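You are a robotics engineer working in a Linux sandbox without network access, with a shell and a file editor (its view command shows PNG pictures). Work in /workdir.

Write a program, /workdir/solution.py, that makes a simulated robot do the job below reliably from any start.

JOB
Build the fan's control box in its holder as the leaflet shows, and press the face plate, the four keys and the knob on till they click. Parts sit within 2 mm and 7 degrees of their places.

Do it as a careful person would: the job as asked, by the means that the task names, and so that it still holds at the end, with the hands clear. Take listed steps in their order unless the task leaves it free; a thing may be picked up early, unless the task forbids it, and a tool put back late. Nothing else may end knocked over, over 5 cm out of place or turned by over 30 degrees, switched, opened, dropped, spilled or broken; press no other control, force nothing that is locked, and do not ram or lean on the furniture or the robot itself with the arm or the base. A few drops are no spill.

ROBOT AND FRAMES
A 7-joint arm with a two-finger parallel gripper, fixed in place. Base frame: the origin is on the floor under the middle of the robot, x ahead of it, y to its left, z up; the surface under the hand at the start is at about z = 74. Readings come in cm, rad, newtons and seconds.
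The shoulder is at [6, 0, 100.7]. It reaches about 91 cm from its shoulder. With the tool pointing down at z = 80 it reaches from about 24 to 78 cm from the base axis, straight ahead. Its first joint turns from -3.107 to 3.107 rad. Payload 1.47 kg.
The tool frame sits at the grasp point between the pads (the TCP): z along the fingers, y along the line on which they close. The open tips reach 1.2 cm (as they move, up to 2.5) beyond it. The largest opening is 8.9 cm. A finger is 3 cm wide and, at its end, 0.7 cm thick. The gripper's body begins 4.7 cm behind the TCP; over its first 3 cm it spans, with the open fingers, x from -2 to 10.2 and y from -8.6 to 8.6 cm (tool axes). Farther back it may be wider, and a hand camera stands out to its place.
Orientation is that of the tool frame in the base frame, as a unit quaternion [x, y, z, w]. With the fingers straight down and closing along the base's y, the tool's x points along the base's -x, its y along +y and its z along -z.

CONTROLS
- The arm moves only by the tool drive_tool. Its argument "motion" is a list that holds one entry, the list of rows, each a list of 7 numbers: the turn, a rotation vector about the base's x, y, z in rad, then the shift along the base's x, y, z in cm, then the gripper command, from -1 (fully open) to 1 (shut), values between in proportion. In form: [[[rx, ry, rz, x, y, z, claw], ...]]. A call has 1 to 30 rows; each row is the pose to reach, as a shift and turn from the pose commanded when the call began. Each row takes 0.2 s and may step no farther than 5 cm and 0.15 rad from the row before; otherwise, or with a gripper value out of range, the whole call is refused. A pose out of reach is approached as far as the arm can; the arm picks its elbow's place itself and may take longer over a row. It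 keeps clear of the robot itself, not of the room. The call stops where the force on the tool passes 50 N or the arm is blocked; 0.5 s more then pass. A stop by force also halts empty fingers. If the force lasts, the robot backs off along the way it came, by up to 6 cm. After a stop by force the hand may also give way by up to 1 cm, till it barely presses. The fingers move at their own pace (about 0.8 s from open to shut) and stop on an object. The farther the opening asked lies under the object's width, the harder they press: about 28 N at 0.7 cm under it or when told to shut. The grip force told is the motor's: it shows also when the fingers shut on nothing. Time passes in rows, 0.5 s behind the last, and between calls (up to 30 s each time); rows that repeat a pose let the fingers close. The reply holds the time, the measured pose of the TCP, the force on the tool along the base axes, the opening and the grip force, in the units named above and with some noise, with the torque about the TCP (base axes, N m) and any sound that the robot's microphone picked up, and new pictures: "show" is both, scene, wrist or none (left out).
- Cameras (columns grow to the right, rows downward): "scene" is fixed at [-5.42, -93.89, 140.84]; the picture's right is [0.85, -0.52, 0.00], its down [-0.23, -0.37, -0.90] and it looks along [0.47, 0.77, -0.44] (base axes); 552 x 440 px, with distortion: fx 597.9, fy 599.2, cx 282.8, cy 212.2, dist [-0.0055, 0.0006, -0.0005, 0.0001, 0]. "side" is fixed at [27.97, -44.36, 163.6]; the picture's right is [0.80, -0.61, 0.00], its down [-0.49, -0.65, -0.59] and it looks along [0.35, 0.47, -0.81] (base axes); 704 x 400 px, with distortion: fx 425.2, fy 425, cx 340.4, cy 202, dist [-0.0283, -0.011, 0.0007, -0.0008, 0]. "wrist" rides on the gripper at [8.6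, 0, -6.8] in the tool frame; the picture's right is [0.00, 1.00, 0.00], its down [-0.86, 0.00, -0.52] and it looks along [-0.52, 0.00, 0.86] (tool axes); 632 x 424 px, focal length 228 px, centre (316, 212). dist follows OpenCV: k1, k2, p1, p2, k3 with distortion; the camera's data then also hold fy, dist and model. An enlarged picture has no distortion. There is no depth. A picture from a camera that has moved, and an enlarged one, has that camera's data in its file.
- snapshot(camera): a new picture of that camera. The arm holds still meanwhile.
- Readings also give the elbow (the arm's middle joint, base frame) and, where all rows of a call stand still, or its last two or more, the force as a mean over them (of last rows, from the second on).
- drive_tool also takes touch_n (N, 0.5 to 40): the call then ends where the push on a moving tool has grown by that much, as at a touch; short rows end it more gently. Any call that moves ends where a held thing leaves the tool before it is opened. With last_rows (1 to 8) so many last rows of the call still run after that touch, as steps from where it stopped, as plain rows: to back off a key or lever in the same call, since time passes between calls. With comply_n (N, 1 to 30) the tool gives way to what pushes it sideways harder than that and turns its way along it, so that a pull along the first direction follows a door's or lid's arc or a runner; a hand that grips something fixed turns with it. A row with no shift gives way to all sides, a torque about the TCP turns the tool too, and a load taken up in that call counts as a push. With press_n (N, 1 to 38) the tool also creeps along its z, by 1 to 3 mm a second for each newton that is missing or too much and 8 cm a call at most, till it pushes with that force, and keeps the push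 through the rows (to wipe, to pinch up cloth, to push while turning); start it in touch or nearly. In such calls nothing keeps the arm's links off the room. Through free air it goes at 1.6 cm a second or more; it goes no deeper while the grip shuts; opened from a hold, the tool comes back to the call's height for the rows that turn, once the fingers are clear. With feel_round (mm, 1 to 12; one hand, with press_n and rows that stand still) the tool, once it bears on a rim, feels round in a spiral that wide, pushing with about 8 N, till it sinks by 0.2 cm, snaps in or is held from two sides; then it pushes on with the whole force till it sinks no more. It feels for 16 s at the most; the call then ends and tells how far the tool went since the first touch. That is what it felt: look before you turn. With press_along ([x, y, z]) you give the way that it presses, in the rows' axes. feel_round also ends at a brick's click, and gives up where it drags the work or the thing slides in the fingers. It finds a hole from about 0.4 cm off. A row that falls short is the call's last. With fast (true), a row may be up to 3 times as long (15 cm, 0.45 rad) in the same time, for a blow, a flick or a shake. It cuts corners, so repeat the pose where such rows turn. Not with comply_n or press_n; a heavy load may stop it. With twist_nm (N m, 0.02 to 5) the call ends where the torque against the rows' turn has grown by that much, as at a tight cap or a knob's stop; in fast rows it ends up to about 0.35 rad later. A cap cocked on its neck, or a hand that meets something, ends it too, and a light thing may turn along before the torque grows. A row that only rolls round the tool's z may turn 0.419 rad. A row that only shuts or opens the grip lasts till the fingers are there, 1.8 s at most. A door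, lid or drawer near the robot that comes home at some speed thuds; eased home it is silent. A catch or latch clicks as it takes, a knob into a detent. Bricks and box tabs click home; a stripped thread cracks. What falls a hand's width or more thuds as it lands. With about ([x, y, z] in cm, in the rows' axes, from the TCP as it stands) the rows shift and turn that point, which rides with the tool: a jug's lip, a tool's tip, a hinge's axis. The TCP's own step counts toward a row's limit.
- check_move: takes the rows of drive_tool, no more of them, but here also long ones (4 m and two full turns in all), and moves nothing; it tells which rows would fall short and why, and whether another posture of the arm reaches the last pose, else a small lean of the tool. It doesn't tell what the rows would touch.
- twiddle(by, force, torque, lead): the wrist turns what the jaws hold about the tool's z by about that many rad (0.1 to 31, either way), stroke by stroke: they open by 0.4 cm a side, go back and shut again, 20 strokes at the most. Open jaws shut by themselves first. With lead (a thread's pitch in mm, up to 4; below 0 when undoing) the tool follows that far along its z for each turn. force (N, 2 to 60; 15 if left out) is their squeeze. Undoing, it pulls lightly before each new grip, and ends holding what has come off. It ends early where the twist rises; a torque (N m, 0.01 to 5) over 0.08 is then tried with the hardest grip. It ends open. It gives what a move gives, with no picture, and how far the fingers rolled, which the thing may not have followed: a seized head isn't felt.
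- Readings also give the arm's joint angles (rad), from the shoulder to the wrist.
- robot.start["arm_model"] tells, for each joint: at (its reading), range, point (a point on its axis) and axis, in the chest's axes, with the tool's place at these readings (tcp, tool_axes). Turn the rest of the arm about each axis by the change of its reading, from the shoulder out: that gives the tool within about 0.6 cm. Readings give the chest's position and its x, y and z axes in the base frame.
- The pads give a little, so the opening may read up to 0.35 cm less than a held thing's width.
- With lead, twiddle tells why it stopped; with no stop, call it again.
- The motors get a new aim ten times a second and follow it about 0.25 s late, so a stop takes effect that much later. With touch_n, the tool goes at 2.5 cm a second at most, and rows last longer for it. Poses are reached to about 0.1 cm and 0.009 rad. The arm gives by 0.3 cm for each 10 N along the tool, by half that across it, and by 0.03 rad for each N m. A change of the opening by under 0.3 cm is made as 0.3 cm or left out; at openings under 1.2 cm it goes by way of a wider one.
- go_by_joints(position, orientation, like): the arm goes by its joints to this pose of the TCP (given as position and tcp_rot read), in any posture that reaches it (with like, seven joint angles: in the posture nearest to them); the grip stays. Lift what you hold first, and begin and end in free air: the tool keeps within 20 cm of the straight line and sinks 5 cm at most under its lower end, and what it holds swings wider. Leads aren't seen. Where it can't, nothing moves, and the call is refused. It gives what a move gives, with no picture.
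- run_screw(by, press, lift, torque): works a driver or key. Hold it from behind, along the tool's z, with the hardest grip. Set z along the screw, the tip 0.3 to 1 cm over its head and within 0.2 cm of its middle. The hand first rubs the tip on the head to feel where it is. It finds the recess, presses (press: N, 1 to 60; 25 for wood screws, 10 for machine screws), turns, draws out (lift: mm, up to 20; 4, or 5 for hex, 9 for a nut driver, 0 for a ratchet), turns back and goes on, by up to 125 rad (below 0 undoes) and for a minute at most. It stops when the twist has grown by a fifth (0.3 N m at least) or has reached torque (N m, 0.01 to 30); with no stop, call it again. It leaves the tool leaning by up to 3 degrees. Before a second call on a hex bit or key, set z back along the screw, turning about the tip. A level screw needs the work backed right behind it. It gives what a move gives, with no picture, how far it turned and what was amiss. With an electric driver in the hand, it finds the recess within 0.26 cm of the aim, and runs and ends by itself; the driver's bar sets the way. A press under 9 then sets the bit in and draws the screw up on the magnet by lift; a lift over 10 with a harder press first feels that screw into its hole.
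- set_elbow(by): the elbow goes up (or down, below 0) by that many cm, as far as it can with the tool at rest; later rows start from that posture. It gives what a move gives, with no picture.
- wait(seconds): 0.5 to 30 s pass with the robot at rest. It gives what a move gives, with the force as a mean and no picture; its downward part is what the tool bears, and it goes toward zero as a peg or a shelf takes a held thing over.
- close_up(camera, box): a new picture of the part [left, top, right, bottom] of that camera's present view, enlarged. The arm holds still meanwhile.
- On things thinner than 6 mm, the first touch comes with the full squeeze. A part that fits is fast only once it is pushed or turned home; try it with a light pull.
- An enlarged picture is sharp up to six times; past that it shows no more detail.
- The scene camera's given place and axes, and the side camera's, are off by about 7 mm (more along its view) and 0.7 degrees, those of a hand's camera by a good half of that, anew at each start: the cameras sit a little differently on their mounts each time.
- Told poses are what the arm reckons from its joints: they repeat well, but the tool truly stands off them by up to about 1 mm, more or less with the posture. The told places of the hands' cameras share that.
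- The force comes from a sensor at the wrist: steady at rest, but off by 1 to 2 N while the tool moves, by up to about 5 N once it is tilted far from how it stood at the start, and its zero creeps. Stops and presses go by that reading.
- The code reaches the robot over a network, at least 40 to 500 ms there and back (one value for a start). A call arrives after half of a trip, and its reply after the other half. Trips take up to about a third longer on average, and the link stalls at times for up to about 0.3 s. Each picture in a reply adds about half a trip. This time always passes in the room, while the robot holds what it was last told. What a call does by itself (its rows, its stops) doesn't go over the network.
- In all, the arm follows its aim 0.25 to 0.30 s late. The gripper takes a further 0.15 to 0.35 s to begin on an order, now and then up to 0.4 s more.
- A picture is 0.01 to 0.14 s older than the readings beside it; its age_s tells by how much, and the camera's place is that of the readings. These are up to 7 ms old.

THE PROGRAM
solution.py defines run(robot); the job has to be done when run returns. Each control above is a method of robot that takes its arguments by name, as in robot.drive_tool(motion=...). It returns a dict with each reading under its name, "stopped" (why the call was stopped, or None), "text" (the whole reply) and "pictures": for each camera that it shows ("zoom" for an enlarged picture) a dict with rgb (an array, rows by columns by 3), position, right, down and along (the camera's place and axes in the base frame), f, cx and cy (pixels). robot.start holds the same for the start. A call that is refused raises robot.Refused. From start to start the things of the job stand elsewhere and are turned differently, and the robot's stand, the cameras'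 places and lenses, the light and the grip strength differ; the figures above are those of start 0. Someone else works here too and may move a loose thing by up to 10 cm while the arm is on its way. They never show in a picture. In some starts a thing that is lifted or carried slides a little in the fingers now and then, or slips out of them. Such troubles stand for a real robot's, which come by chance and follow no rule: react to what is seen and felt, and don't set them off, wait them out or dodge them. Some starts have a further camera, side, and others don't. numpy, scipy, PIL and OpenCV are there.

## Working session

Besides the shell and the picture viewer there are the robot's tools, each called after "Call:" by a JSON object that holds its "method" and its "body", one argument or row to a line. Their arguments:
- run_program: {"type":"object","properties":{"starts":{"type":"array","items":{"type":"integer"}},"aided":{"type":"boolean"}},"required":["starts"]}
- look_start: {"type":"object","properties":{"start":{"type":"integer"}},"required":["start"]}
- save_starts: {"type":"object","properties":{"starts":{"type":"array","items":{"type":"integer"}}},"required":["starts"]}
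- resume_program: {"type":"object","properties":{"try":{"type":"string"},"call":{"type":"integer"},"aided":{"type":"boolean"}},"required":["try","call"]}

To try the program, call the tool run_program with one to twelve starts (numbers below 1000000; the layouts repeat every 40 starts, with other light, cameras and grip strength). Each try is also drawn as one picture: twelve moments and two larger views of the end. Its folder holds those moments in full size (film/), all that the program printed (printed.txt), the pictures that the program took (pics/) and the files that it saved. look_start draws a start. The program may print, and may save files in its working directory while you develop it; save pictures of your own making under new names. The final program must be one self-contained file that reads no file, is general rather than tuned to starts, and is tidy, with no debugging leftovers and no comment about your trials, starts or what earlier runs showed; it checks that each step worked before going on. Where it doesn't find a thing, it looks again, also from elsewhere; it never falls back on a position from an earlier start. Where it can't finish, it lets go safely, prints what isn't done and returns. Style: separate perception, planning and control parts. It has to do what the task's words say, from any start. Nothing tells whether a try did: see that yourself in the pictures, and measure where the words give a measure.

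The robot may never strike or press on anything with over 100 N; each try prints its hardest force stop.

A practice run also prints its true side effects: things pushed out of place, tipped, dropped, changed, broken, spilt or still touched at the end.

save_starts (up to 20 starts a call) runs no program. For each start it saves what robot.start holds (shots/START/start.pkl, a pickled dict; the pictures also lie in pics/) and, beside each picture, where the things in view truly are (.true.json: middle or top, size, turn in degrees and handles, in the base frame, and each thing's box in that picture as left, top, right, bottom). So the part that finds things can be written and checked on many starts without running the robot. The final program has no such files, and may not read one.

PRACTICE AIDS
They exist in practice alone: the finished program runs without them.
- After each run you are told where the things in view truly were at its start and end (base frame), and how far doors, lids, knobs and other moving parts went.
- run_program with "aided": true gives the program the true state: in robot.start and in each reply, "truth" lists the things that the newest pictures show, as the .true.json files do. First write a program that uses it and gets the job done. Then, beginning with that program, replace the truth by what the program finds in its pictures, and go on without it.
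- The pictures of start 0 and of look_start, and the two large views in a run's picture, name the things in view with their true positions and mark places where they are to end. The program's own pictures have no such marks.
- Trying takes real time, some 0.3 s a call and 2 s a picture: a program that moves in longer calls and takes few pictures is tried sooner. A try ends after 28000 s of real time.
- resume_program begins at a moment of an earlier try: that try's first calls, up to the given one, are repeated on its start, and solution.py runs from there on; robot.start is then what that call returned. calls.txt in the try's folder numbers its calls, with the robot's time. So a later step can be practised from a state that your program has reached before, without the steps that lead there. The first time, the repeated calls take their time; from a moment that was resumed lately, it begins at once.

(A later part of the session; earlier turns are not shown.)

View /workdir/v/m.png

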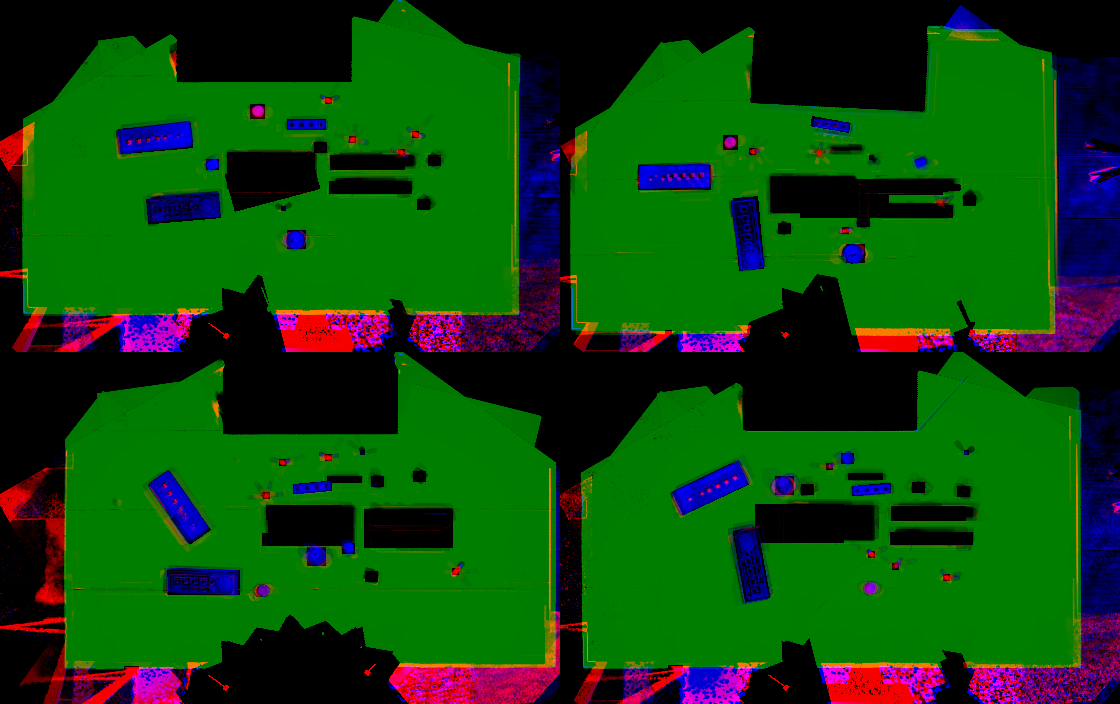

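```bash
cd /workdir; ls; ls src dev runs | head -80; wc -l src/*
```

```text
__pycache__
dev
pics
runs
shots
solution.py
src
start0
v
dev:
base.py
build.sh
case.pkl
case2.pkl
case3.pkl
case4.pkl
col.py
fitlib.py
m1.py
m2.py
m3.py
m4.py
m5.py
m6.py
mont.py
rect.py
sol.py
tsurvey.py

runs:
002_start0
003_start0
004_start0
005_start4
006_start0
007_start0
008_start0
009_start0
009_start2
009_start4
009_start5

src:
10_geometry.py
20_fitting.py
30_survey.py
  389 src/10_geometry.py
  241 src/20_fitting.py
  180 src/30_survey.py
  810 total
```

```bash
cd /workdir; cat src/10_geometry.py
```

```text
"""Builds the fan control box in its holder, in the order of the leaflet.

The file has five parts: geometry and part models, perception, planning, control, and the job.
Lengths are in cm, angles in rad, poses are 4 x 4 matrices.  A part's own frame has its origin in
the middle of its underside, z up and x along its length (in the box: towards the timer).
"""
import copy
from dataclasses import dataclass, field
from functools import lru_cache

import cv2
import numpy as np
from scipy.spatial.transform import Rotation

# ======================================================================================
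# Geometry and part models
# ======================================================================================

DEG = np.pi / 180
UP = np.array([0.0, 0.0, 1.0])
inv = np.linalg.inv


def shift(x=0.0, y=0.0, z=0.0):
    pose = np.eye(4)
    pose[:3, 3] = x, y, z
    return pose


def turn(x=0.0, y=0.0, z=0.0):
    """The pose of a rotation vector."""
    pose = np.eye(4)
    pose[:3, :3] = cv2.Rodrigues(np.array([x, y, z], float))[0]
    return pose


def place(x, y, z, yaw):
    return shift(x, y, z) @ turn(z=yaw)


def apply(pose, points):
    return np.asarray(points, float) @ pose[:3, :3].T + pose[:3, 3]


def nudged(pose, step, pivot):
    """The pose shifted by step[:3] and turned by step[3:] about a point of its own."""
    centre = apply(pose, pivot)
    return shift(*(centre + step[:3])) @ turn(*step[3:]) @ shift(*-centre) @ pose


def rotation_of(pose):
    return Rotation.from_matrix(pose[:3, :3]).as_rotvec()


def yaw_of(pose):
    return np.arctan2(pose[1, 0], pose[0, 0])


def tilt_of(pose):
    return np.arccos(np.clip(pose[2, 2], -1, 1))


def wrap(angle, period=2 * np.pi):
    return (angle + period / 2) % period - period / 2


def ramp(value, zero, one):
    return np.clip((value - zero) / (one - zero), 0, 1)


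def corners(low, high):
    return np.array([[x, y, z] for x in (low[0], high[0]) for y in (low[1], high[1])
                     for z in (low[2], high[2])], float)


class Shape:
    """A rigid thing: the edges that a camera sees of it and the convex solids that it fills."""

    def __init__(self):
        self.lines = []       # sharp edges, as pairs of points
        self.cylinders = []   # upright cylinders, whose outline depends on the viewpoint
        self.cushions = []    # boxes with rounded edges, likewise
        self.solids = []      # rows (nx, ny, nz, d): inside is n . p <= d
        self.bounds = []      # (low, high) corners of each solid

    def line(self, start, end):
        self.lines.append((start, end))

    def loop(self, points, trim=0.0):
        points = np.array(points, float)
        for start, end in zip(points, np.roll(points, -1, 0)):
            cut = (end - start) / np.linalg.norm(end - start) * trim
            self.line(start + cut, end - cut)

    def rect(self, x, y, z, length, width, trim=0.0):
        self.loop([(x + i * length / 2, y + j * width / 2, z)
                   for i, j in ((-1, -1), (1, -1), (1, 1), (-1, 1))], trim)

    def circle(self, x, y, z, radius):
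        angles = np.linspace(0, 2 * np.pi, 32 if radius > 1 else 16, endpoint=False)
        radius *= 1 + (np.pi / len(angles)) ** 2 / 3
        self.loop([(x + radius * np.cos(a), y + radius * np.sin(a), z) for a in angles])

    def solid(self, x, y, bottom, top, length, width):
        low = np.array([x - length / 2, y - width / 2, bottom])
        high = np.array([x + length / 2, y + width / 2, top])
        self.solids.append(np.column_stack([np.vstack([np.eye(3), -np.eye(3)]), np.r_[high, -low]]))
        self.bounds.append((low, high))

    def walls(self, x, y, bottom, top, length, width, thickness):
        for side in (-1, 1):
            self.solid(x + side * (length - thickness) / 2, y, bottom, top, thickness, width)
            self.solid(x, y + side * (width - thickness) / 2, bottom, top, length, thickness)

    def box(self, x, y, bottom, top, length, width, trim=0.0):
        """A box with sharp edges, or with rounded upright corners if trim is given."""
        self.rect(x, y, bottom, length, width, trim)
        self.rect(x, y, top, length, width, trim)
        self.solid(x, y, bottom, top, length, width)
        if not trim:
            for corner in corners(*self.bounds[-1])[::2]:
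                self.line(corner, corner + (top - bottom) * UP)

    def cushion(self, bottom, top, length, width, radius):
        self.cushions.append((np.array([0, 0, (bottom + top) / 2]),
                              np.array([length, width, top - bottom]) / 2 - radius, radius))
        gap = 0.35 * radius
        self.solid(0, 0, bottom + gap, top - gap, length - 2 * gap, width - 2 * gap)
        self.bounds[-1] = (np.array([-length / 2, -width / 2, bottom]), np.array([length / 2, width / 2, top]))

    def cylinder(self, bottom, top, radius):
        self.circle(0, 0, bottom, radius)
        self.circle(0, 0, top, radius)
        self.cylinders.append((bottom, top, radius))
        sides = [(np.cos(a), np.sin(a), 0, 0.98 * radius) for a in np.arange(16) * np.pi / 8]
        self.solids.append(np.array(sides + [(0, 0, 1, top), (0, 0, -1, -bottom)]))
        self.bounds.append((np.array([-radius, -radius, bottom]), np.array([radius, radius, top])))

    def done(self):
        self.lines = np.array(self.lines, float).reshape(-1, 2, 3)
        self.low = np.min([low for low, _ in self.bounds], 0)
        self.high = np.max([high for _, high in self.bounds], 0)
        self.size = self.high - self.low
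        self.middle = (self.low + self.high) / 2
        self.corners = corners(self.low, self.high)
        return self

    def edges(self, eye):
        """All edges as seen from eye (in the shape's frame), hidden ones included."""
        outline = []
        for bottom, top, radius in self.cylinders:
            distance = np.hypot(eye[0], eye[1])
            if distance > radius:
                for side in (-1, 1):
                    angle = np.arctan2(eye[1], eye[0]) + side * np.arccos(radius / distance)
                    x, y = radius * np.cos(angle), radius * np.sin(angle)
                    outline.append(((x, y, bottom), (x, y, top)))
        for centre, half, radius in self.cushions:
            for axis in range(3):
                along, first, second = np.roll(np.eye(3), -axis, 0)
                for a, b in ((first, second), (first, -second), (-first, second), (-first, -second)):
                    middle = centre + (a + b) * half
                    if (a @ (eye - middle)) * (b @ (eye - middle)) < 0:
                        out = a * abs(b @ (eye - middle)) + b * abs(a @ (eye - middle))
                        middle = middle + radius * out / np.linalg.norm(out)
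                        outline.append((middle - along * half, middle + along * half))
        return np.concatenate([self.lines, np.array(outline, float).reshape(-1, 2, 3)])

    def hides(self, eye, points):
        """Which of the points lie behind one of the solids, seen from eye."""
        hidden = np.zeros(len(points), bool)
        rays = points - eye
        for faces in self.solids:
            slope = rays @ faces[:, :3].T
            slope[np.abs(slope) < 1e-9] = 1e-9
            reach = (faces[:, 3] - 0.005 - faces[:, :3] @ eye) / slope
            enter = np.where(slope < 0, reach, 0).max(1)
            leave = np.where(slope > 0, reach, 1).min(1)
            hidden |= np.maximum(enter, 0) < np.minimum(leave, 1)
        return hidden

    def distance(self, points):
        """Signed distance of the points from the solids (never more than the true one)."""
        nearest = np.full(len(points), np.inf)
        for faces in self.solids:
            beyond = points @ faces[:, :3].T - faces[:, 3]
            gap = beyond.max(1)
            if len(faces) == 6:
                gap = np.where(gap > 0, np.linalg.norm(np.maximum(beyond, 0), axis=1), gap)
            nearest = np.minimum(nearest, gap)
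        return nearest

    def skin(self, spacing):
        """Points all over the solids' surfaces; larger solids get them farther apart."""
        points = []
        for low, high in self.bounds:
            step = max(spacing, np.max(high - low) / 14)
            axes = [np.linspace(a, b, int(np.ceil((b - a) / step)) + 1) for a, b in zip(low, high)]
            grid = np.stack(np.meshgrid(*axes), -1).reshape(-1, 3)
            points.append(grid[(np.isclose(grid, low) | np.isclose(grid, high)).any(1)])
        return np.concatenate(points)


# Places in the case's frame.
STEM_X = (0.6, -1.8, -4.2, -6.6)
LAMP_X, TIMER_X = 2.5, 5.8
CONTACT_Y, RAIL_Y = -1.8, 1.75
CASE_FLOOR, CASE_TOP = 0.4, 1.6
HOLDER_FLOOR = 1.0
# Places of the contacts and the rail along their rack, and the depth of its slots.
RACK_CONTACT_X, RACK_RAIL_X, RACK_FLOOR = (-8.5, -5.5, -2.5), 4.8, 0.38


def case_shape():
    shape = Shape()
    shape.rect(0, 0, 0, 17.6, 5.8)
    shape.rect(0, 0, CASE_TOP, 17.6, 5.8)
    shape.rect(0, 0, CASE_TOP, 17.05, 5.25)
    shape.walls(0, 0, 0, CASE_TOP, 17.6, 5.8, 0.275)
    shape.solid(0, 0, 0, CASE_FLOOR, 17.6, 5.8)
    sockets = [(x, 0, 1.6, 1.562, 1.562, 0.248) for x in STEM_X]
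    sockets += [(x, CONTACT_Y, 1.3, 1.682, 0.982, 0.207) for x in STEM_X[:3]]
    sockets += [(-3, RAIL_Y, 1.0, 9.27, 0.89, 0.204)]
    for x, y, top, length, width, wall in sockets:
        shape.rect(x, y, top, length, width, 0.15)
        shape.rect(x, y, top, length - 2 * wall + 0.205, width - 2 * wall + 0.205, 0.15)
        shape.rect(x, y, top - 0.142, length - 2 * wall, width - 2 * wall, 0.1)
        shape.walls(x, y, 0, top - 0.05, length, width, wall - 0.07)
    for x, top, radii in ((LAMP_X, 1.4, (0.718, 0.577)), (TIMER_X, 1.08, (2.533, 2.361))):
        for radius in radii:
            shape.circle(x, 0, top, radius)
    return shape.done()


def holder_shape():
    shape = Shape()
    shape.cushion(0, HOLDER_FLOOR, 21.6, 9.2, 0.15)
    shape.rect(0, 0, 1.78, 19.33, 7.52)
    shape.rect(0, 0, 1.78, 18.01, 6.21)
    shape.rect(0, 0, HOLDER_FLOOR, 19.33, 7.52)
    shape.rect(0, 0, HOLDER_FLOOR, 17.72, 5.92)
    shape.walls(0, 0, HOLDER_FLOOR, 1.55, 19.33, 7.52, 0.8)
    shape.walls(0, 0, 1.55, 1.78, 19.33, 7.52, 0.655)
    for x in (-10.2, 10.2):
        for y in (-3.8, 3.8):
            shape.circle(x, y, 1.02, 0.37)
    return shape.done()


def plate_shape():
    shape = Shape()
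    shape.box(0, 0, 0, 1.7, 17.6, 5.8, 0.25)
    for x in STEM_X:
        shape.rect(x, 0, 1.7, 1.146, 1.146)
    shape.circle(LAMP_X, 0, 1.7, 0.51)
    shape.circle(TIMER_X, 0, 1.7, 0.376)
    return shape.done()


def bar_shape():
    shape = Shape()
    shape.box(0, 0, 0, 0.4, 9.2, 2.0, 0.25)
    for x in STEM_X:
        shape.rect(x + 3, 0, 0.4, 1.24, 1.16)
    return shape.done()


def timer_shape():
    shape = Shape()
    shape.cylinder(0, 2.22, 2.2)
    shape.cylinder(2.3, 4.0, 0.3)
    shape.circle(0, 0, 4.1, 0.215)
    return shape.done()


def lamp_shape():
    shape = Shape()
    shape.cylinder(0, 3.15, 0.45)
    shape.circle(0, 0, 2.03, 0.45)
    shape.circle(0, 0, 3.4, 0.21)
    shape.solid(0, 0, 3.15, 3.4, 0.3, 0.3)
    return shape.done()


def knob_shape():
    shape = Shape()
    shape.cylinder(0, 1.3, 1.545)
    shape.circle(0, 0, 1.5, 1.355)
    shape.solid(0, 0, 1.3, 1.5, 1.9, 1.9)
    return shape.done()


def key_shape():
    shape = Shape()
    shape.box(0, 0, 0, 0.9, 1.93, 1.98)
    shape.cushion(0.85, 1.48, 2.0, 2.6, 0.18)
    return shape.done()


def plain_shape(length, width, height, radius):
    shape = Shape()
    shape.cushion(0, height, length, width, radius)
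    return shape.done()


def leaflet_shape():
    """The board leans back from its lower edge, which is the x axis; its foot lies behind it."""
    shape = Shape()
    shape.solid(0, 7, 0, 26.5, 43, 14)
    shape.solids[0] = np.vstack([shape.solids[0], (0, -np.cos(27 * DEG), np.sin(27 * DEG), 0)])
    return shape.done()


SHAPES = {
    'case': case_shape(), 'plate': plate_shape(), 'bar': bar_shape(), 'timer': timer_shape(),
    'lamp': lamp_shape(), 'knob': knob_shape(), 'key': key_shape(),
    'stem': plain_shape(1.0, 1.0, 4.0, 0.08),
    'contact': plain_shape(1.2, 0.42, 2.3, 0.06),
    'rail': plain_shape(8.8, 0.3, 2.3, 0.05),
    'holder': holder_shape(), 'leaflet': leaflet_shape(),
    'contact rack': plain_shape(20.0, 2.6, 1.1, 0.05),
    'spare rack': plain_shape(18.0, 3.0, 1.6, 0.05),
    'block': plain_shape(8.0, 1.1, 0.87, 0.05),
}
# The turn about its z after which a part looks and fits the same (0: any turn).
SYMMETRY = {'case': 2 * np.pi, 'plate': 2 * np.pi, 'stem': np.pi / 2, 'timer': 0, 'lamp': 0, 'knob': 0}

TOOL_DOWN = turn(y=np.pi)
CAMERA_IN_TOOL = shift(8.64, 0, -6.74) @ turn(y=-np.arcsin(0.5168)) @ turn(z=np.pi / 2)
WIDEST = 8.89


def tip_reach(gap):
    """How far the finger tips stand beyond the TCP; they swing forward as they close."""
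    return np.interp(gap, (0, 1.3, 2.2, 3.6, 4.4, 5.3, 6.2, 7.08, 8.0, 8.89),
                     (2.46, 2.5, 2.5, 2.44, 2.36, 2.22, 2.05, 1.82, 1.54, 1.21))


@lru_cache(maxsize=64)
def hand_shape(gap):
    """Fingers, links, body and camera in the tool frame, with the finger edges the camera sees."""
    shape = Shape()
    tip = tip_reach(gap)
    for side in (-1, 1):
        pad, back = side * gap / 2, side * (gap / 2 + 0.7)
        shape.solid(0, side * (gap / 2 + 0.1), tip - 4.2, tip - 0.1, 2.96, 0.2)
        shape.solid(0, side * (gap / 2 + 0.45), tip - 4.2, tip, 3.2, 0.5)
        shape.solid(0, side * (gap / 2 + 1.05), tip - 4.2, tip - 0.85, 1.7, 0.72)
        shape.solid(0, side * (gap / 2 + 1.2), -4.7, tip - 3.6, 3.0, 2.0)
        shape.solid(0, side * (gap / 2 + 2.9), -7.5, tip - 5.2, 2.0, 4.0)
        shape.line((1.375, pad + side * 0.2, tip), (1.375, back, tip))
        shape.line((1.59, back, tip - 0.5), (1.59, back, tip - 3.6))
        shape.line((1.2, pad, tip - 0.13), (-1.2, pad, tip - 0.13))
        shape.line((-1.46, pad, tip - 0.5), (-1.46, pad, tip - 3.0))
        shape.line((0.785, back + side * 0.69, tip - 1.2), (0.785, back + side * 0.69, tip - 3.4))
    shape.solid(-0.2, 0, -17, -4.7, 7.5, 10.5)
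    shape.solid(0, 0, -32, -17, 10, 10)
    shape.done()
    shape.body = np.concatenate([shape.skin(0.25), plain_shape(7.0, 4.2, 5.2, 0.1).skin(0.7) + (7, 0, -10)])
    return shape


@dataclass(eq=False)
class Thing:
    """Something on the table, and what is known about it."""
    kind: str
    tint: str
    pose: np.ndarray = None
    exact: bool = False       # the pose comes from a close look, not just from the survey
    built_in: bool = False
    views: list = field(default_factory=list)

    @property
    def shape(self):
        return SHAPES[self.kind]

    @property
    def name(self):
        return f'{self.tint} key' if self.kind == 'key' else self.kind

    @property
    def symmetry(self):
        return SYMMETRY.get(self.kind, np.pi)

    @property
    def centre(self):
        return apply(self.pose, self.shape.middle)
```

```bash
cd /workdir; cat src/20_fitting.py src/30_survey.py
```

```text
# ======================================================================================
# Perception: pictures, and fitting the models to their edges
# ======================================================================================

class View:
    """A picture of the wrist camera.  mount is how the camera sits off its told place."""

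    def __init__(self, picture, gap, mount):
        self.rgb = np.asarray(picture['rgb'])
        self.f = picture['f']
        self.centre = np.array([picture['cx'], picture['cy']])
        self.size = np.array(self.rgb.shape[1::-1])
        self.told = shift(*picture['position'])
        axes = np.column_stack([picture['right'], picture['down'], picture['along']])
        self.told[:3, :3] = Rotation.from_matrix(axes).as_matrix()
        self.tool = self.told @ inv(CAMERA_IN_TOOL)
        self.hand = hand_shape(round(gap, 1))
        self.mount = mount
        self.cache = {}

    @property
    def camera(self):
        return self.told @ self.mount

    def in_hand(self):
        """The same picture, with the tool frame as its world."""
        view = copy.copy(self)
        view.told, view.tool = CAMERA_IN_TOOL, np.eye(4)
        return view

    def pixels(self, points):
        """Where points given in the camera's frame show."""
        return self.centre + self.f * points[..., :2] / np.maximum(points[..., 2:], 0.5)

    def project(self, points):
        return self.pixels(apply(inv(self.camera), points))

    def pixel_size(self, point):
        return apply(inv(self.camera), point)[2] / self.f

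    def gradients(self, blur):
        if blur not in self.cache:
            tone = cv2.GaussianBlur(np.sqrt(self.rgb.astype(np.float32) + 4), (0, 0), blur)
            gain = blur / 8
            self.cache[blur] = cv2.Sobel(tone, -1, 1, 0, scale=gain), cv2.Sobel(tone, -1, 0, 1, scale=gain)
        return self.cache[blur]

    def edge_maps(self, scale):
        """For eight directions, how clearly each pixel of the shrunk picture lies on such an edge."""
        if ('maps', scale) not in self.cache:
            small = cv2.resize(np.sqrt(self.rgb.astype(np.float32) + 4), None, fx=1 / scale, fy=1 / scale,
                               interpolation=cv2.INTER_AREA)
            small = cv2.GaussianBlur(small, (0, 0), 0.8)
            gx, gy = cv2.Sobel(small, -1, 1, 0, scale=1 / 8), cv2.Sobel(small, -1, 0, 1, scale=1 / 8)
            across = [np.linalg.norm(gx * np.float32(np.cos(a)) + gy * np.float32(np.sin(a)), axis=2)
                      for a in np.arange(8) * np.pi / 8]
            maps = [np.maximum(across[k] - across[(k + 4) % 8], 0) for k in range(8)]
            self.cache['maps', scale] = np.array([m / (m + 0.25) for m in maps])
        return self.cache['maps', scale]


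def visible_edges(view, shape, pose, others=(), spacing=5.0):
    """Points along the shape's visible edges: in its frame, in the picture, and the edges' normals."""
    to_camera = inv(view.camera) @ pose
    eye = inv(to_camera)[:3, 3]
    edges = shape.edges(eye)
    ends = view.pixels(apply(to_camera, edges))
    run = ends[:, 1] - ends[:, 0]
    length = np.linalg.norm(run, axis=1) + 1e-9
    total = np.cumsum(np.minimum(length, 1500))
    marks = np.arange(spacing / 2, total[-1], spacing)
    which = np.searchsorted(total, marks)
    part = ((total[which] - marks) / np.minimum(length, 1500)[which])[:, None]
    points = edges[which, 0] * part + edges[which, 1] * (1 - part)
    normals = run[which][:, ::-1] * (-1, 1) / length[which, None]
    spots = view.pixels(apply(to_camera, points))
    keep = np.flatnonzero(((spots > 4) & (spots < view.size - 5)).all(1))
    keep = keep[~shape.hides(eye, points[keep])]
    if shape is not view.hand:
        others = [(view.hand, view.tool), *others]
    for other, where in others:
        to_other = inv(where) @ pose
        keep = keep[~other.hides(apply(to_other, eye), apply(to_other, points[keep]))]
    return points[keep], spots[keep], normals[keep]


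@dataclass
class Matches:
    """Model points of one view, with the picture's edges found next to them."""
    view: View
    points: np.ndarray
    spots: np.ndarray
    normals: np.ndarray
    weights: np.ndarray
    tried: int

    def misses(self, to_camera):
        return ((self.view.pixels(apply(to_camera, self.points)) - self.spots) * self.normals).sum(1)


def match_edges(view, shape, pose, others, radius):
    """Looks across each visible model edge, radius pixels either way, for the picture's edge."""
    points, spots, normals = visible_edges(view, shape, pose, others)
    if len(points) == 0:
        return Matches(view, points, spots, normals, np.zeros(0), 0)
    steps = np.arange(-radius - 1, radius + 2)
    grid = (spots[:, None] + steps[:, None] * normals[:, None]).astype(np.float32)
    gx, gy = (cv2.remap(g, grid, None, cv2.INTER_LINEAR) for g in view.gradients(1.1))
    nx, ny = normals[:, 0, None, None], normals[:, 1, None, None]
    across = np.linalg.norm(gx * nx + gy * ny, axis=2)
    along = np.linalg.norm(gx * ny - gy * nx, axis=2)[:, 1:-1]
    here = across[:, 1:-1]
    peaks = (here >= across[:, :-2]) & (here > across[:, 2:]) & (here > 0.07) & (here > 1.5 * along)
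    merit = peaks * np.sqrt(here) * np.exp(-2 * (steps[1:-1] / (radius + 1)) ** 2)
    rows, best = np.arange(len(points)), merit.argmax(1)
    left, top, right = (across[rows, best + k] for k in range(3))
    offset = steps[best + 1] + 0.5 * (left - right) / np.minimum(left - 2 * top + right, -1e-9)
    found = merit[rows, best] > 0
    # Neighbouring points share their errors, so a view counts as a few dozen measurements only.
    noise = 0.4 + 0.008 / view.pixel_size(apply(pose, shape.middle))
    weights = np.minimum(top / 0.3, 1) * min(1, 60 / len(points)) / noise ** 2
    return Matches(view, points[found], (spots + offset[:, None] * normals)[found], normals[found],
                   weights[found], len(points))


def solve(misses, weights, start, sigma, tolerance):
    """Robust least squares for misses(x), with x expected within sigma of zero."""
    base = misses(start)
    slopes = np.column_stack([(misses(start + 1e-5 * axis) - base) / 1e-5 for axis in np.eye(len(start))])
    prior = 1 / np.square(sigma)
    step = np.zeros(len(start))
    for round_ in range(7):
        width = tolerance * (2 if round_ < 2 else 1)
        trust = weights / (1 + ((base + slopes @ step) / width) ** 2) ** 2
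        step = -np.linalg.solve(slopes.T @ (slopes * trust[:, None]) + np.diag(prior),
                                slopes.T @ (trust * base) + prior * start)
    return start + step


@dataclass
class Fit:
    pose: np.ndarray
    support: float      # the share of the model's edges that the pictures confirm, in the worst view
    strength: float     # the same over all views, with faint edges counting less


def assess(shape, pose, views, others=()):
    shares, strengths = [], []
    for view in views:
        allowed = 1.0 + 0.02 / view.pixel_size(apply(pose, shape.middle))
        found = match_edges(view, shape, pose, others, int(allowed) + 2)
        if found.tried >= 12:
            close = np.abs(found.misses(inv(view.camera) @ pose)) < allowed
            shares.append(close.sum() / found.tried)
            strengths.append(found.weights[close].sum() / found.weights.max(initial=1e-9) / found.tried)
    return Fit(pose, min(shares, default=0.0), np.mean(strengths or [0.0]))


def refine(shape, pose, views, sigma, others=(), reach=0.15, expected=None):
    """Fits the pose to the edges within reach (cm) of it; sigma is its spread about the expected pose."""
    expected = pose if expected is None else expected
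    state = np.r_[apply(pose, shape.middle) - apply(expected, shape.middle), rotation_of(pose @ inv(expected))]
    for share in (1, 0.7, 0.5, 0.3, 0.2, 0.15):
        radii = [int(np.clip(share * reach / view.pixel_size(apply(pose, shape.middle)), 3, 30)) for view in views]
        found = [match_edges(view, shape, pose, others, radius) for view, radius in zip(views, radii)]
        if sum(len(m.points) for m in found) < 8:
            break
        to_cameras = [inv(view.camera) for view in views]

        def misses(x):
            moved = nudged(expected, x, shape.middle)
            return np.concatenate([m.misses(to_camera @ moved) for m, to_camera in zip(found, to_cameras)])

        tolerance = np.concatenate([np.full(len(m.points), 0.4 * radius) for m, radius in zip(found, radii)])
        state = solve(misses, np.concatenate([m.weights for m in found]), state, sigma, tolerance)
        pose = nudged(expected, state, shape.middle)
    return assess(shape, pose, views, others)


def scan(shape, poses, views, span, others=(), step=0.07, axes=(0, 1)):
    """Slides each pose over a square of +-span along two axes; gives the best of each, best first."""
    line = np.arange(-round(span / step), round(span / step) + 1) * step
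    moves = np.stack(np.meshgrid(line, line), -1).reshape(-1, 2)
    directions = np.eye(3)[list(axes)]
    scales = [max(1, int(round(step / view.pixel_size(apply(poses[0], shape.middle))))) for view in views]
    ranked = []
    for pose in poses:
        total, count = np.zeros(len(moves)), 0
        for view, scale in zip(views, scales):
            points, spots, normals = visible_edges(view, shape, pose, others, 3.0 * scale)
            if len(points) < 8:
                continue
            thin = slice(None, None, max(1, len(points) // 120))
            world, spots, normals = apply(pose, points[thin]), spots[thin], normals[thin]
            slopes = np.stack([(view.project(world + 0.1 * d) - spots) / 0.1 for d in directions], 1)
            maps = view.edge_maps(scale)
            at = ((spots[:, None] + 0.5 + moves @ slopes) / scale).astype(np.int32)
            bins = np.round(np.arctan2(normals[:, 1], normals[:, 0]) / (np.pi / 8)).astype(int) % 8
            total += maps[bins[:, None], np.clip(at[..., 1], 0, maps.shape[1] - 1),
                          np.clip(at[..., 0], 0, maps.shape[2] - 1)].mean(0)
            count += 1
        best = total.argmax()
        ranked.append((total[best] / max(count, 1), shift(*(moves[best] @ directions)) @ pose))
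    ranked.sort(key=lambda entry: -entry[0])
    return [pose for _, pose in ranked]


FLAT = np.array([1, 1, 0.03, 0.002, 0.002, 0.3])     # a thing that rests squarely at a known height
FREE = np.array([1, 1, 0.5, 0.1, 0.1, 0.3])


def calibrate(holder_views, holder_poses, hand_views):
    """The camera's mount and the holder's pose that agree best with all views of holder and fingers."""
    holder = SHAPES['holder']
    first = holder_poses[0]
    start = place(*first[:3, 3], yaw_of(first))
    sigma = np.array([0.4, 0.4, 0.4, 0.008, 0.008, 0.008, 2, 2, 0.5, 0.001, 0.001, 0.1])
    state = np.zeros(12)

    def unpack(x):
        return shift(*x[:3]) @ turn(*x[3:6]), nudged(start, x[6:], holder.middle)

    def misses(x):
        mount, pose = unpack(x)
        return np.concatenate([m.misses(inv(m.view.told @ mount) @ pose) for m in on_holder]
                              + [m.misses(inv(CAMERA_IN_TOOL @ mount)) for m in on_hand])

    on_holder = [match_edges(view, holder, pose, (), 3) for view, pose in zip(holder_views, holder_poses)]
    on_hand = []
    for tolerance in (30, 10, 3, 1.5):
        state = solve(misses, np.concatenate([m.weights for m in on_holder]), state, sigma, tolerance)
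    for radius in (8, 5, 3, 3):
        mount, pose = unpack(state)
        for view in holder_views + hand_views:
            view.mount = mount
        on_holder = [match_edges(view, holder, pose, (), 3) for view in holder_views]
        on_hand = [match_edges(view.in_hand(), view.hand, np.eye(4), (), radius) for view in hand_views]
        state = solve(misses, np.concatenate([m.weights for m in on_holder + on_hand]), state, sigma, 0.4 * radius)
    return unpack(state)


# ======================================================================================
# Perception: finding the things on the table by their colour and size
# ======================================================================================

def chroma(rgb):
    """Per pixel: red and blue against green (as logarithms), and the brightness."""
    smooth = cv2.GaussianBlur(rgb.astype(np.float32), (0, 0), 0.8) + 3
    logs = np.log(smooth)
    return logs[..., 0] - logs[..., 1], logs[..., 2] - logs[..., 1], smooth.max(2)


def table_colour(views):
    """The chroma of the green table top, which serves as the white balance."""
    red, blue, bright = np.concatenate([np.reshape(chroma(view.rgb[::3, ::3]), (3, -1)) for view in views], 1)
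    green = (red < -0.06) & (blue < -0.05) & (blue > -0.45) & (bright > 50)
    return np.median(red[green]), np.median(blue[green])


def tints(view, table):
    """For each material, how much each pixel looks like it (0 to 1)."""
    red, blue, bright = chroma(view.rgb)
    red, blue = red - table[0], blue - table[1]

    def near(r, b, inner, outer):
        return ramp(np.hypot(red - r, blue - b), outer, inner)

    green = near(0, 0, 0.08, 0.15)
    lit = bright[green > 0.9]
    level = np.percentile(lit, 60) if len(lit) > 2000 else 125.0
    backdrop = cv2.resize(np.where(green > 0.5, bright, np.minimum(bright, level)), None, fx=0.25, fy=0.25)
    backdrop = cv2.resize(cv2.medianBlur(backdrop.clip(0, 255).astype(np.uint8), 15), tuple(view.size))
    grey = near(0.18, 0.16, 0.09, 0.15)
    black = np.maximum(ramp(bright / np.maximum(backdrop, 0.4 * level), 0.7, 0.5),
                       grey * ramp(bright / level, 0.85, 0.65)) * near(0.1, 0.1, 0.25, 0.35)
    light = ramp(bright / level, 0.3, 0.5)
    return {
        'table': green * (1 - black),
        'black': black,
        'metal': np.maximum(grey, black),
        'steel': grey * light,
        'white': near(0.19, 0.15, 0.1, 0.16) * ramp(bright / np.maximum(backdrop, 1), 0.9, 1.25),
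        'cream': near(0.24, 0.03, 0.08, 0.14) * light,
        'paper': near(0.22, 0.08, 0.12, 0.18) * light,
        'grey': near(0.1, 0.24, 0.07, 0.14) * light,
        'wood': near(0.4, -0.17, 0.12, 0.2),
        'red': ramp(red, 0.45, 0.7) * ramp(blue, -0.2, -0.05),
        'orange': ramp(red, 0.45, 0.6) * ramp(blue, -0.15, -0.3),
        'yellow': ramp(blue, -0.25, -0.4) * ramp(red, 0.55, 0.42),
        'blue': ramp(blue - red, 0.3, 0.5) * ramp(blue, 0.25, 0.4),
    }


def cover(mask, view, points):
    """Clears the mask where the convex hull of the points shows."""
    local = apply(inv(view.camera), points)
    if (local[:, 2] > 0.5).sum() >= 3:
        spots = np.clip(view.pixels(local[local[:, 2] > 0.5]), -5000, 5000)
        cv2.fillConvexPoly(mask, cv2.convexHull(spots.astype(np.int32)), 0)


class Survey:
    """Maps of the table from above, merged from several views, and the search for things in them."""

    CELL = 0.25
    XS, YS = np.arange(16, 104, CELL), np.arange(-64, 76, CELL)

    def __init__(self, views, table, table_z, leaflet=None):
        self.views, self.table_z = views, table_z
        self.tints = [tints(view, table) for view in views]
        self.masks = [self.open_part(view, leaflet) for view in views]
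        self.grid = np.stack(np.meshgrid(self.XS, self.YS, [0.0], indexing='ij'), -1)[:, :, 0]
        self.layers, self.lookups = {}, {}
        self.free = (self.blurred(self.layer('table', 0), 3.0) > 0.25).astype(np.float32)

    @staticmethod
    def open_part(view, leaflet):
        mask = np.ones(view.rgb.shape[:2], np.float32)
        for low, high in view.hand.bounds[:10]:
            cover(mask, view, apply(view.tool, corners(low - 0.25, high + 0.25)))
        cover(mask, view, apply(view.tool, corners((-2, -9, -5.5), (2.2, 9, -4.0))))
        if leaflet is not None:
            face = [(x, 0.51 * z, z) for x in (-21.8, 21.8) for z in np.linspace(0, 26.5, 12)]
            cover(mask, view, apply(leaflet, face + [(x, 16, 0) for x in (-21.8, 21.8)]))
        return mask

    def lookup(self, height):
        """For each view: where the map's cells show at that height, and how much the view counts there."""
        if height not in self.lookups:
            points = self.grid + (self.table_z + height) * UP
            entries = []
            for view, mask in zip(self.views, self.masks):
                spots = view.project(points).astype(np.float32)
                rays = points - view.camera[:3, 3]
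                steep = (rays[..., 2] ** 2 / (rays ** 2).sum(-1)) ** 2
                entries.append((spots, cv2.remap(mask, spots, None, cv2.INTER_LINEAR) * steep.astype(np.float32)))
            self.lookups[height] = entries
        return self.lookups[height]

    def layer(self, tint, height):
        if (tint, height) not in self.layers:
            entries = self.lookup(height)
            total = sum(weight * cv2.remap(maps[tint].astype(np.float32), spots, None, cv2.INTER_LINEAR)
                        for maps, (spots, weight) in zip(self.tints, entries))
            self.layers[tint, height] = total / (sum(weight for _, weight in entries) + 0.01)
        return self.layers[tint, height]

    def blurred(self, layer, width):
        return cv2.GaussianBlur(layer, (0, 0), width / self.CELL)

    def mean_over(self, layer, length, width, yaw, band=None):
        """The layer's mean over a rectangle (a disc if yaw is None), or over a band round it."""
        half = int((np.hypot(length, width) / 2 + (band[1] if band else 0) * 1.5) / self.CELL) + 1
        x, y = np.mgrid[-half:half + 1, -half:half + 1] * self.CELL
        if yaw is None:
            beyond = np.hypot(x, y) - length / 2
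        else:
            c, s = np.cos(yaw), np.sin(yaw)
            beyond = np.maximum(np.abs(x * c + y * s) - length / 2, np.abs(y * c - x * s) - width / 2)
        kernel = (beyond > band[0]) & (beyond <= band[1]) if band else ramp(beyond, self.CELL / 2, -self.CELL / 2)
        return cv2.filter2D(layer, -1, (kernel / kernel.sum()).astype(np.float32))

    def peaks(self, scores, yaws, count, least, apart):
        """The best places in score maps, one map for each yaw: a list of (score, pose)."""
        best, which = np.max(scores, 0) * self.free, np.argmax(scores, 0)
        found = []
        while len(found) < count and best.max() > least:
            i, j = np.unravel_index(best.argmax(), best.shape)
            found.append((best[i, j], place(self.XS[i], self.YS[j], self.table_z, yaws[which[i, j]] or 0.0)))
            best[np.linalg.norm(self.grid - self.grid[i, j], axis=2) < apart] = 0
        return found

    def patches(self, tint, height, length, width=None, count=3, least=0.3):
        """Places of a rectangle (a disc without width) of one tint that ends where it should."""
        layer = self.layer(tint, height)
        yaws = [None] if width is None else list(np.arange(0, 180, 5 if length > 5 else 15) * DEG)
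        width = width or length
        scores = [self.mean_over(layer, length, width, yaw) - self.mean_over(layer, length, width, yaw, (0.4, 1.1))
                  for yaw in yaws]
        return self.peaks(scores, yaws, count, least, max(1.5, 0.6 * length))

    def posts(self, count):
        """Places of upright stems: black all the way up, and thin."""
        layers = [self.layer('black', height) for height in (1.3, 2.2, 3.2)]
        inside = np.mean([self.mean_over(layer, 0.7, 0.7, None) for layer in layers], 0)
        around = np.mean([self.mean_over(layer, 1.0, 1.0, None, (0.5, 1.1)) for layer in layers], 0)
        return self.peaks([inside - around], [None], count, 0.25, 1.5)

    def leaflet(self):
        """The leaflet's pose, from its lower edge: paper behind it, none in front of it or beside it."""
        paper = self.layer('paper', 0)
        yaws = list(np.arange(-150, -29, 3) * DEG)
        scores = []
        for yaw in yaws:
            strip = self.mean_over(paper, 42, 2, yaw)
            behind = np.array([-np.sin(yaw), np.cos(yaw)]) / self.CELL
            front, back = (cv2.warpAffine(strip, np.float32([[1, 0, k * behind[1]], [0, 1, k * behind[0]]]),
                                          strip.shape[::-1]) for k in (1.2, -1.2))
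            scores.append(back - front)
        found = self.peaks(scores, yaws, 1, 0.35, 1.0)
        return found[0][1] if found else None

    def claim(self, shape, pose, margin=0.3):
        """Rules out a thing's footprint for the searches that follow."""
        local = apply(inv(pose), self.grid + apply(pose, shape.middle)[2] * UP)
        self.free[((local > shape.low - margin) & (local < shape.high + margin)).all(-1)] = 0

    def candidates(self, thing):
        """Likely places of a thing that stands the right way up, best first."""
        length, width, height = thing.shape.size
        if thing.kind == 'stem':
            return self.posts(7)
        if thing.kind == 'lamp':
            return self.patches('orange', 2.8, 0.8, least=0.15)
        if thing.kind == 'key':
            return self.patches(thing.tint, 1.3, 2.2)
        if thing.symmetry == 0:
            return self.patches(thing.tint, 2.2 if thing.kind == 'timer' else 1.3, length)
        return self.patches(thing.tint, 0.6 if height < 1 else 1.3, length, width, least=0.2)
```

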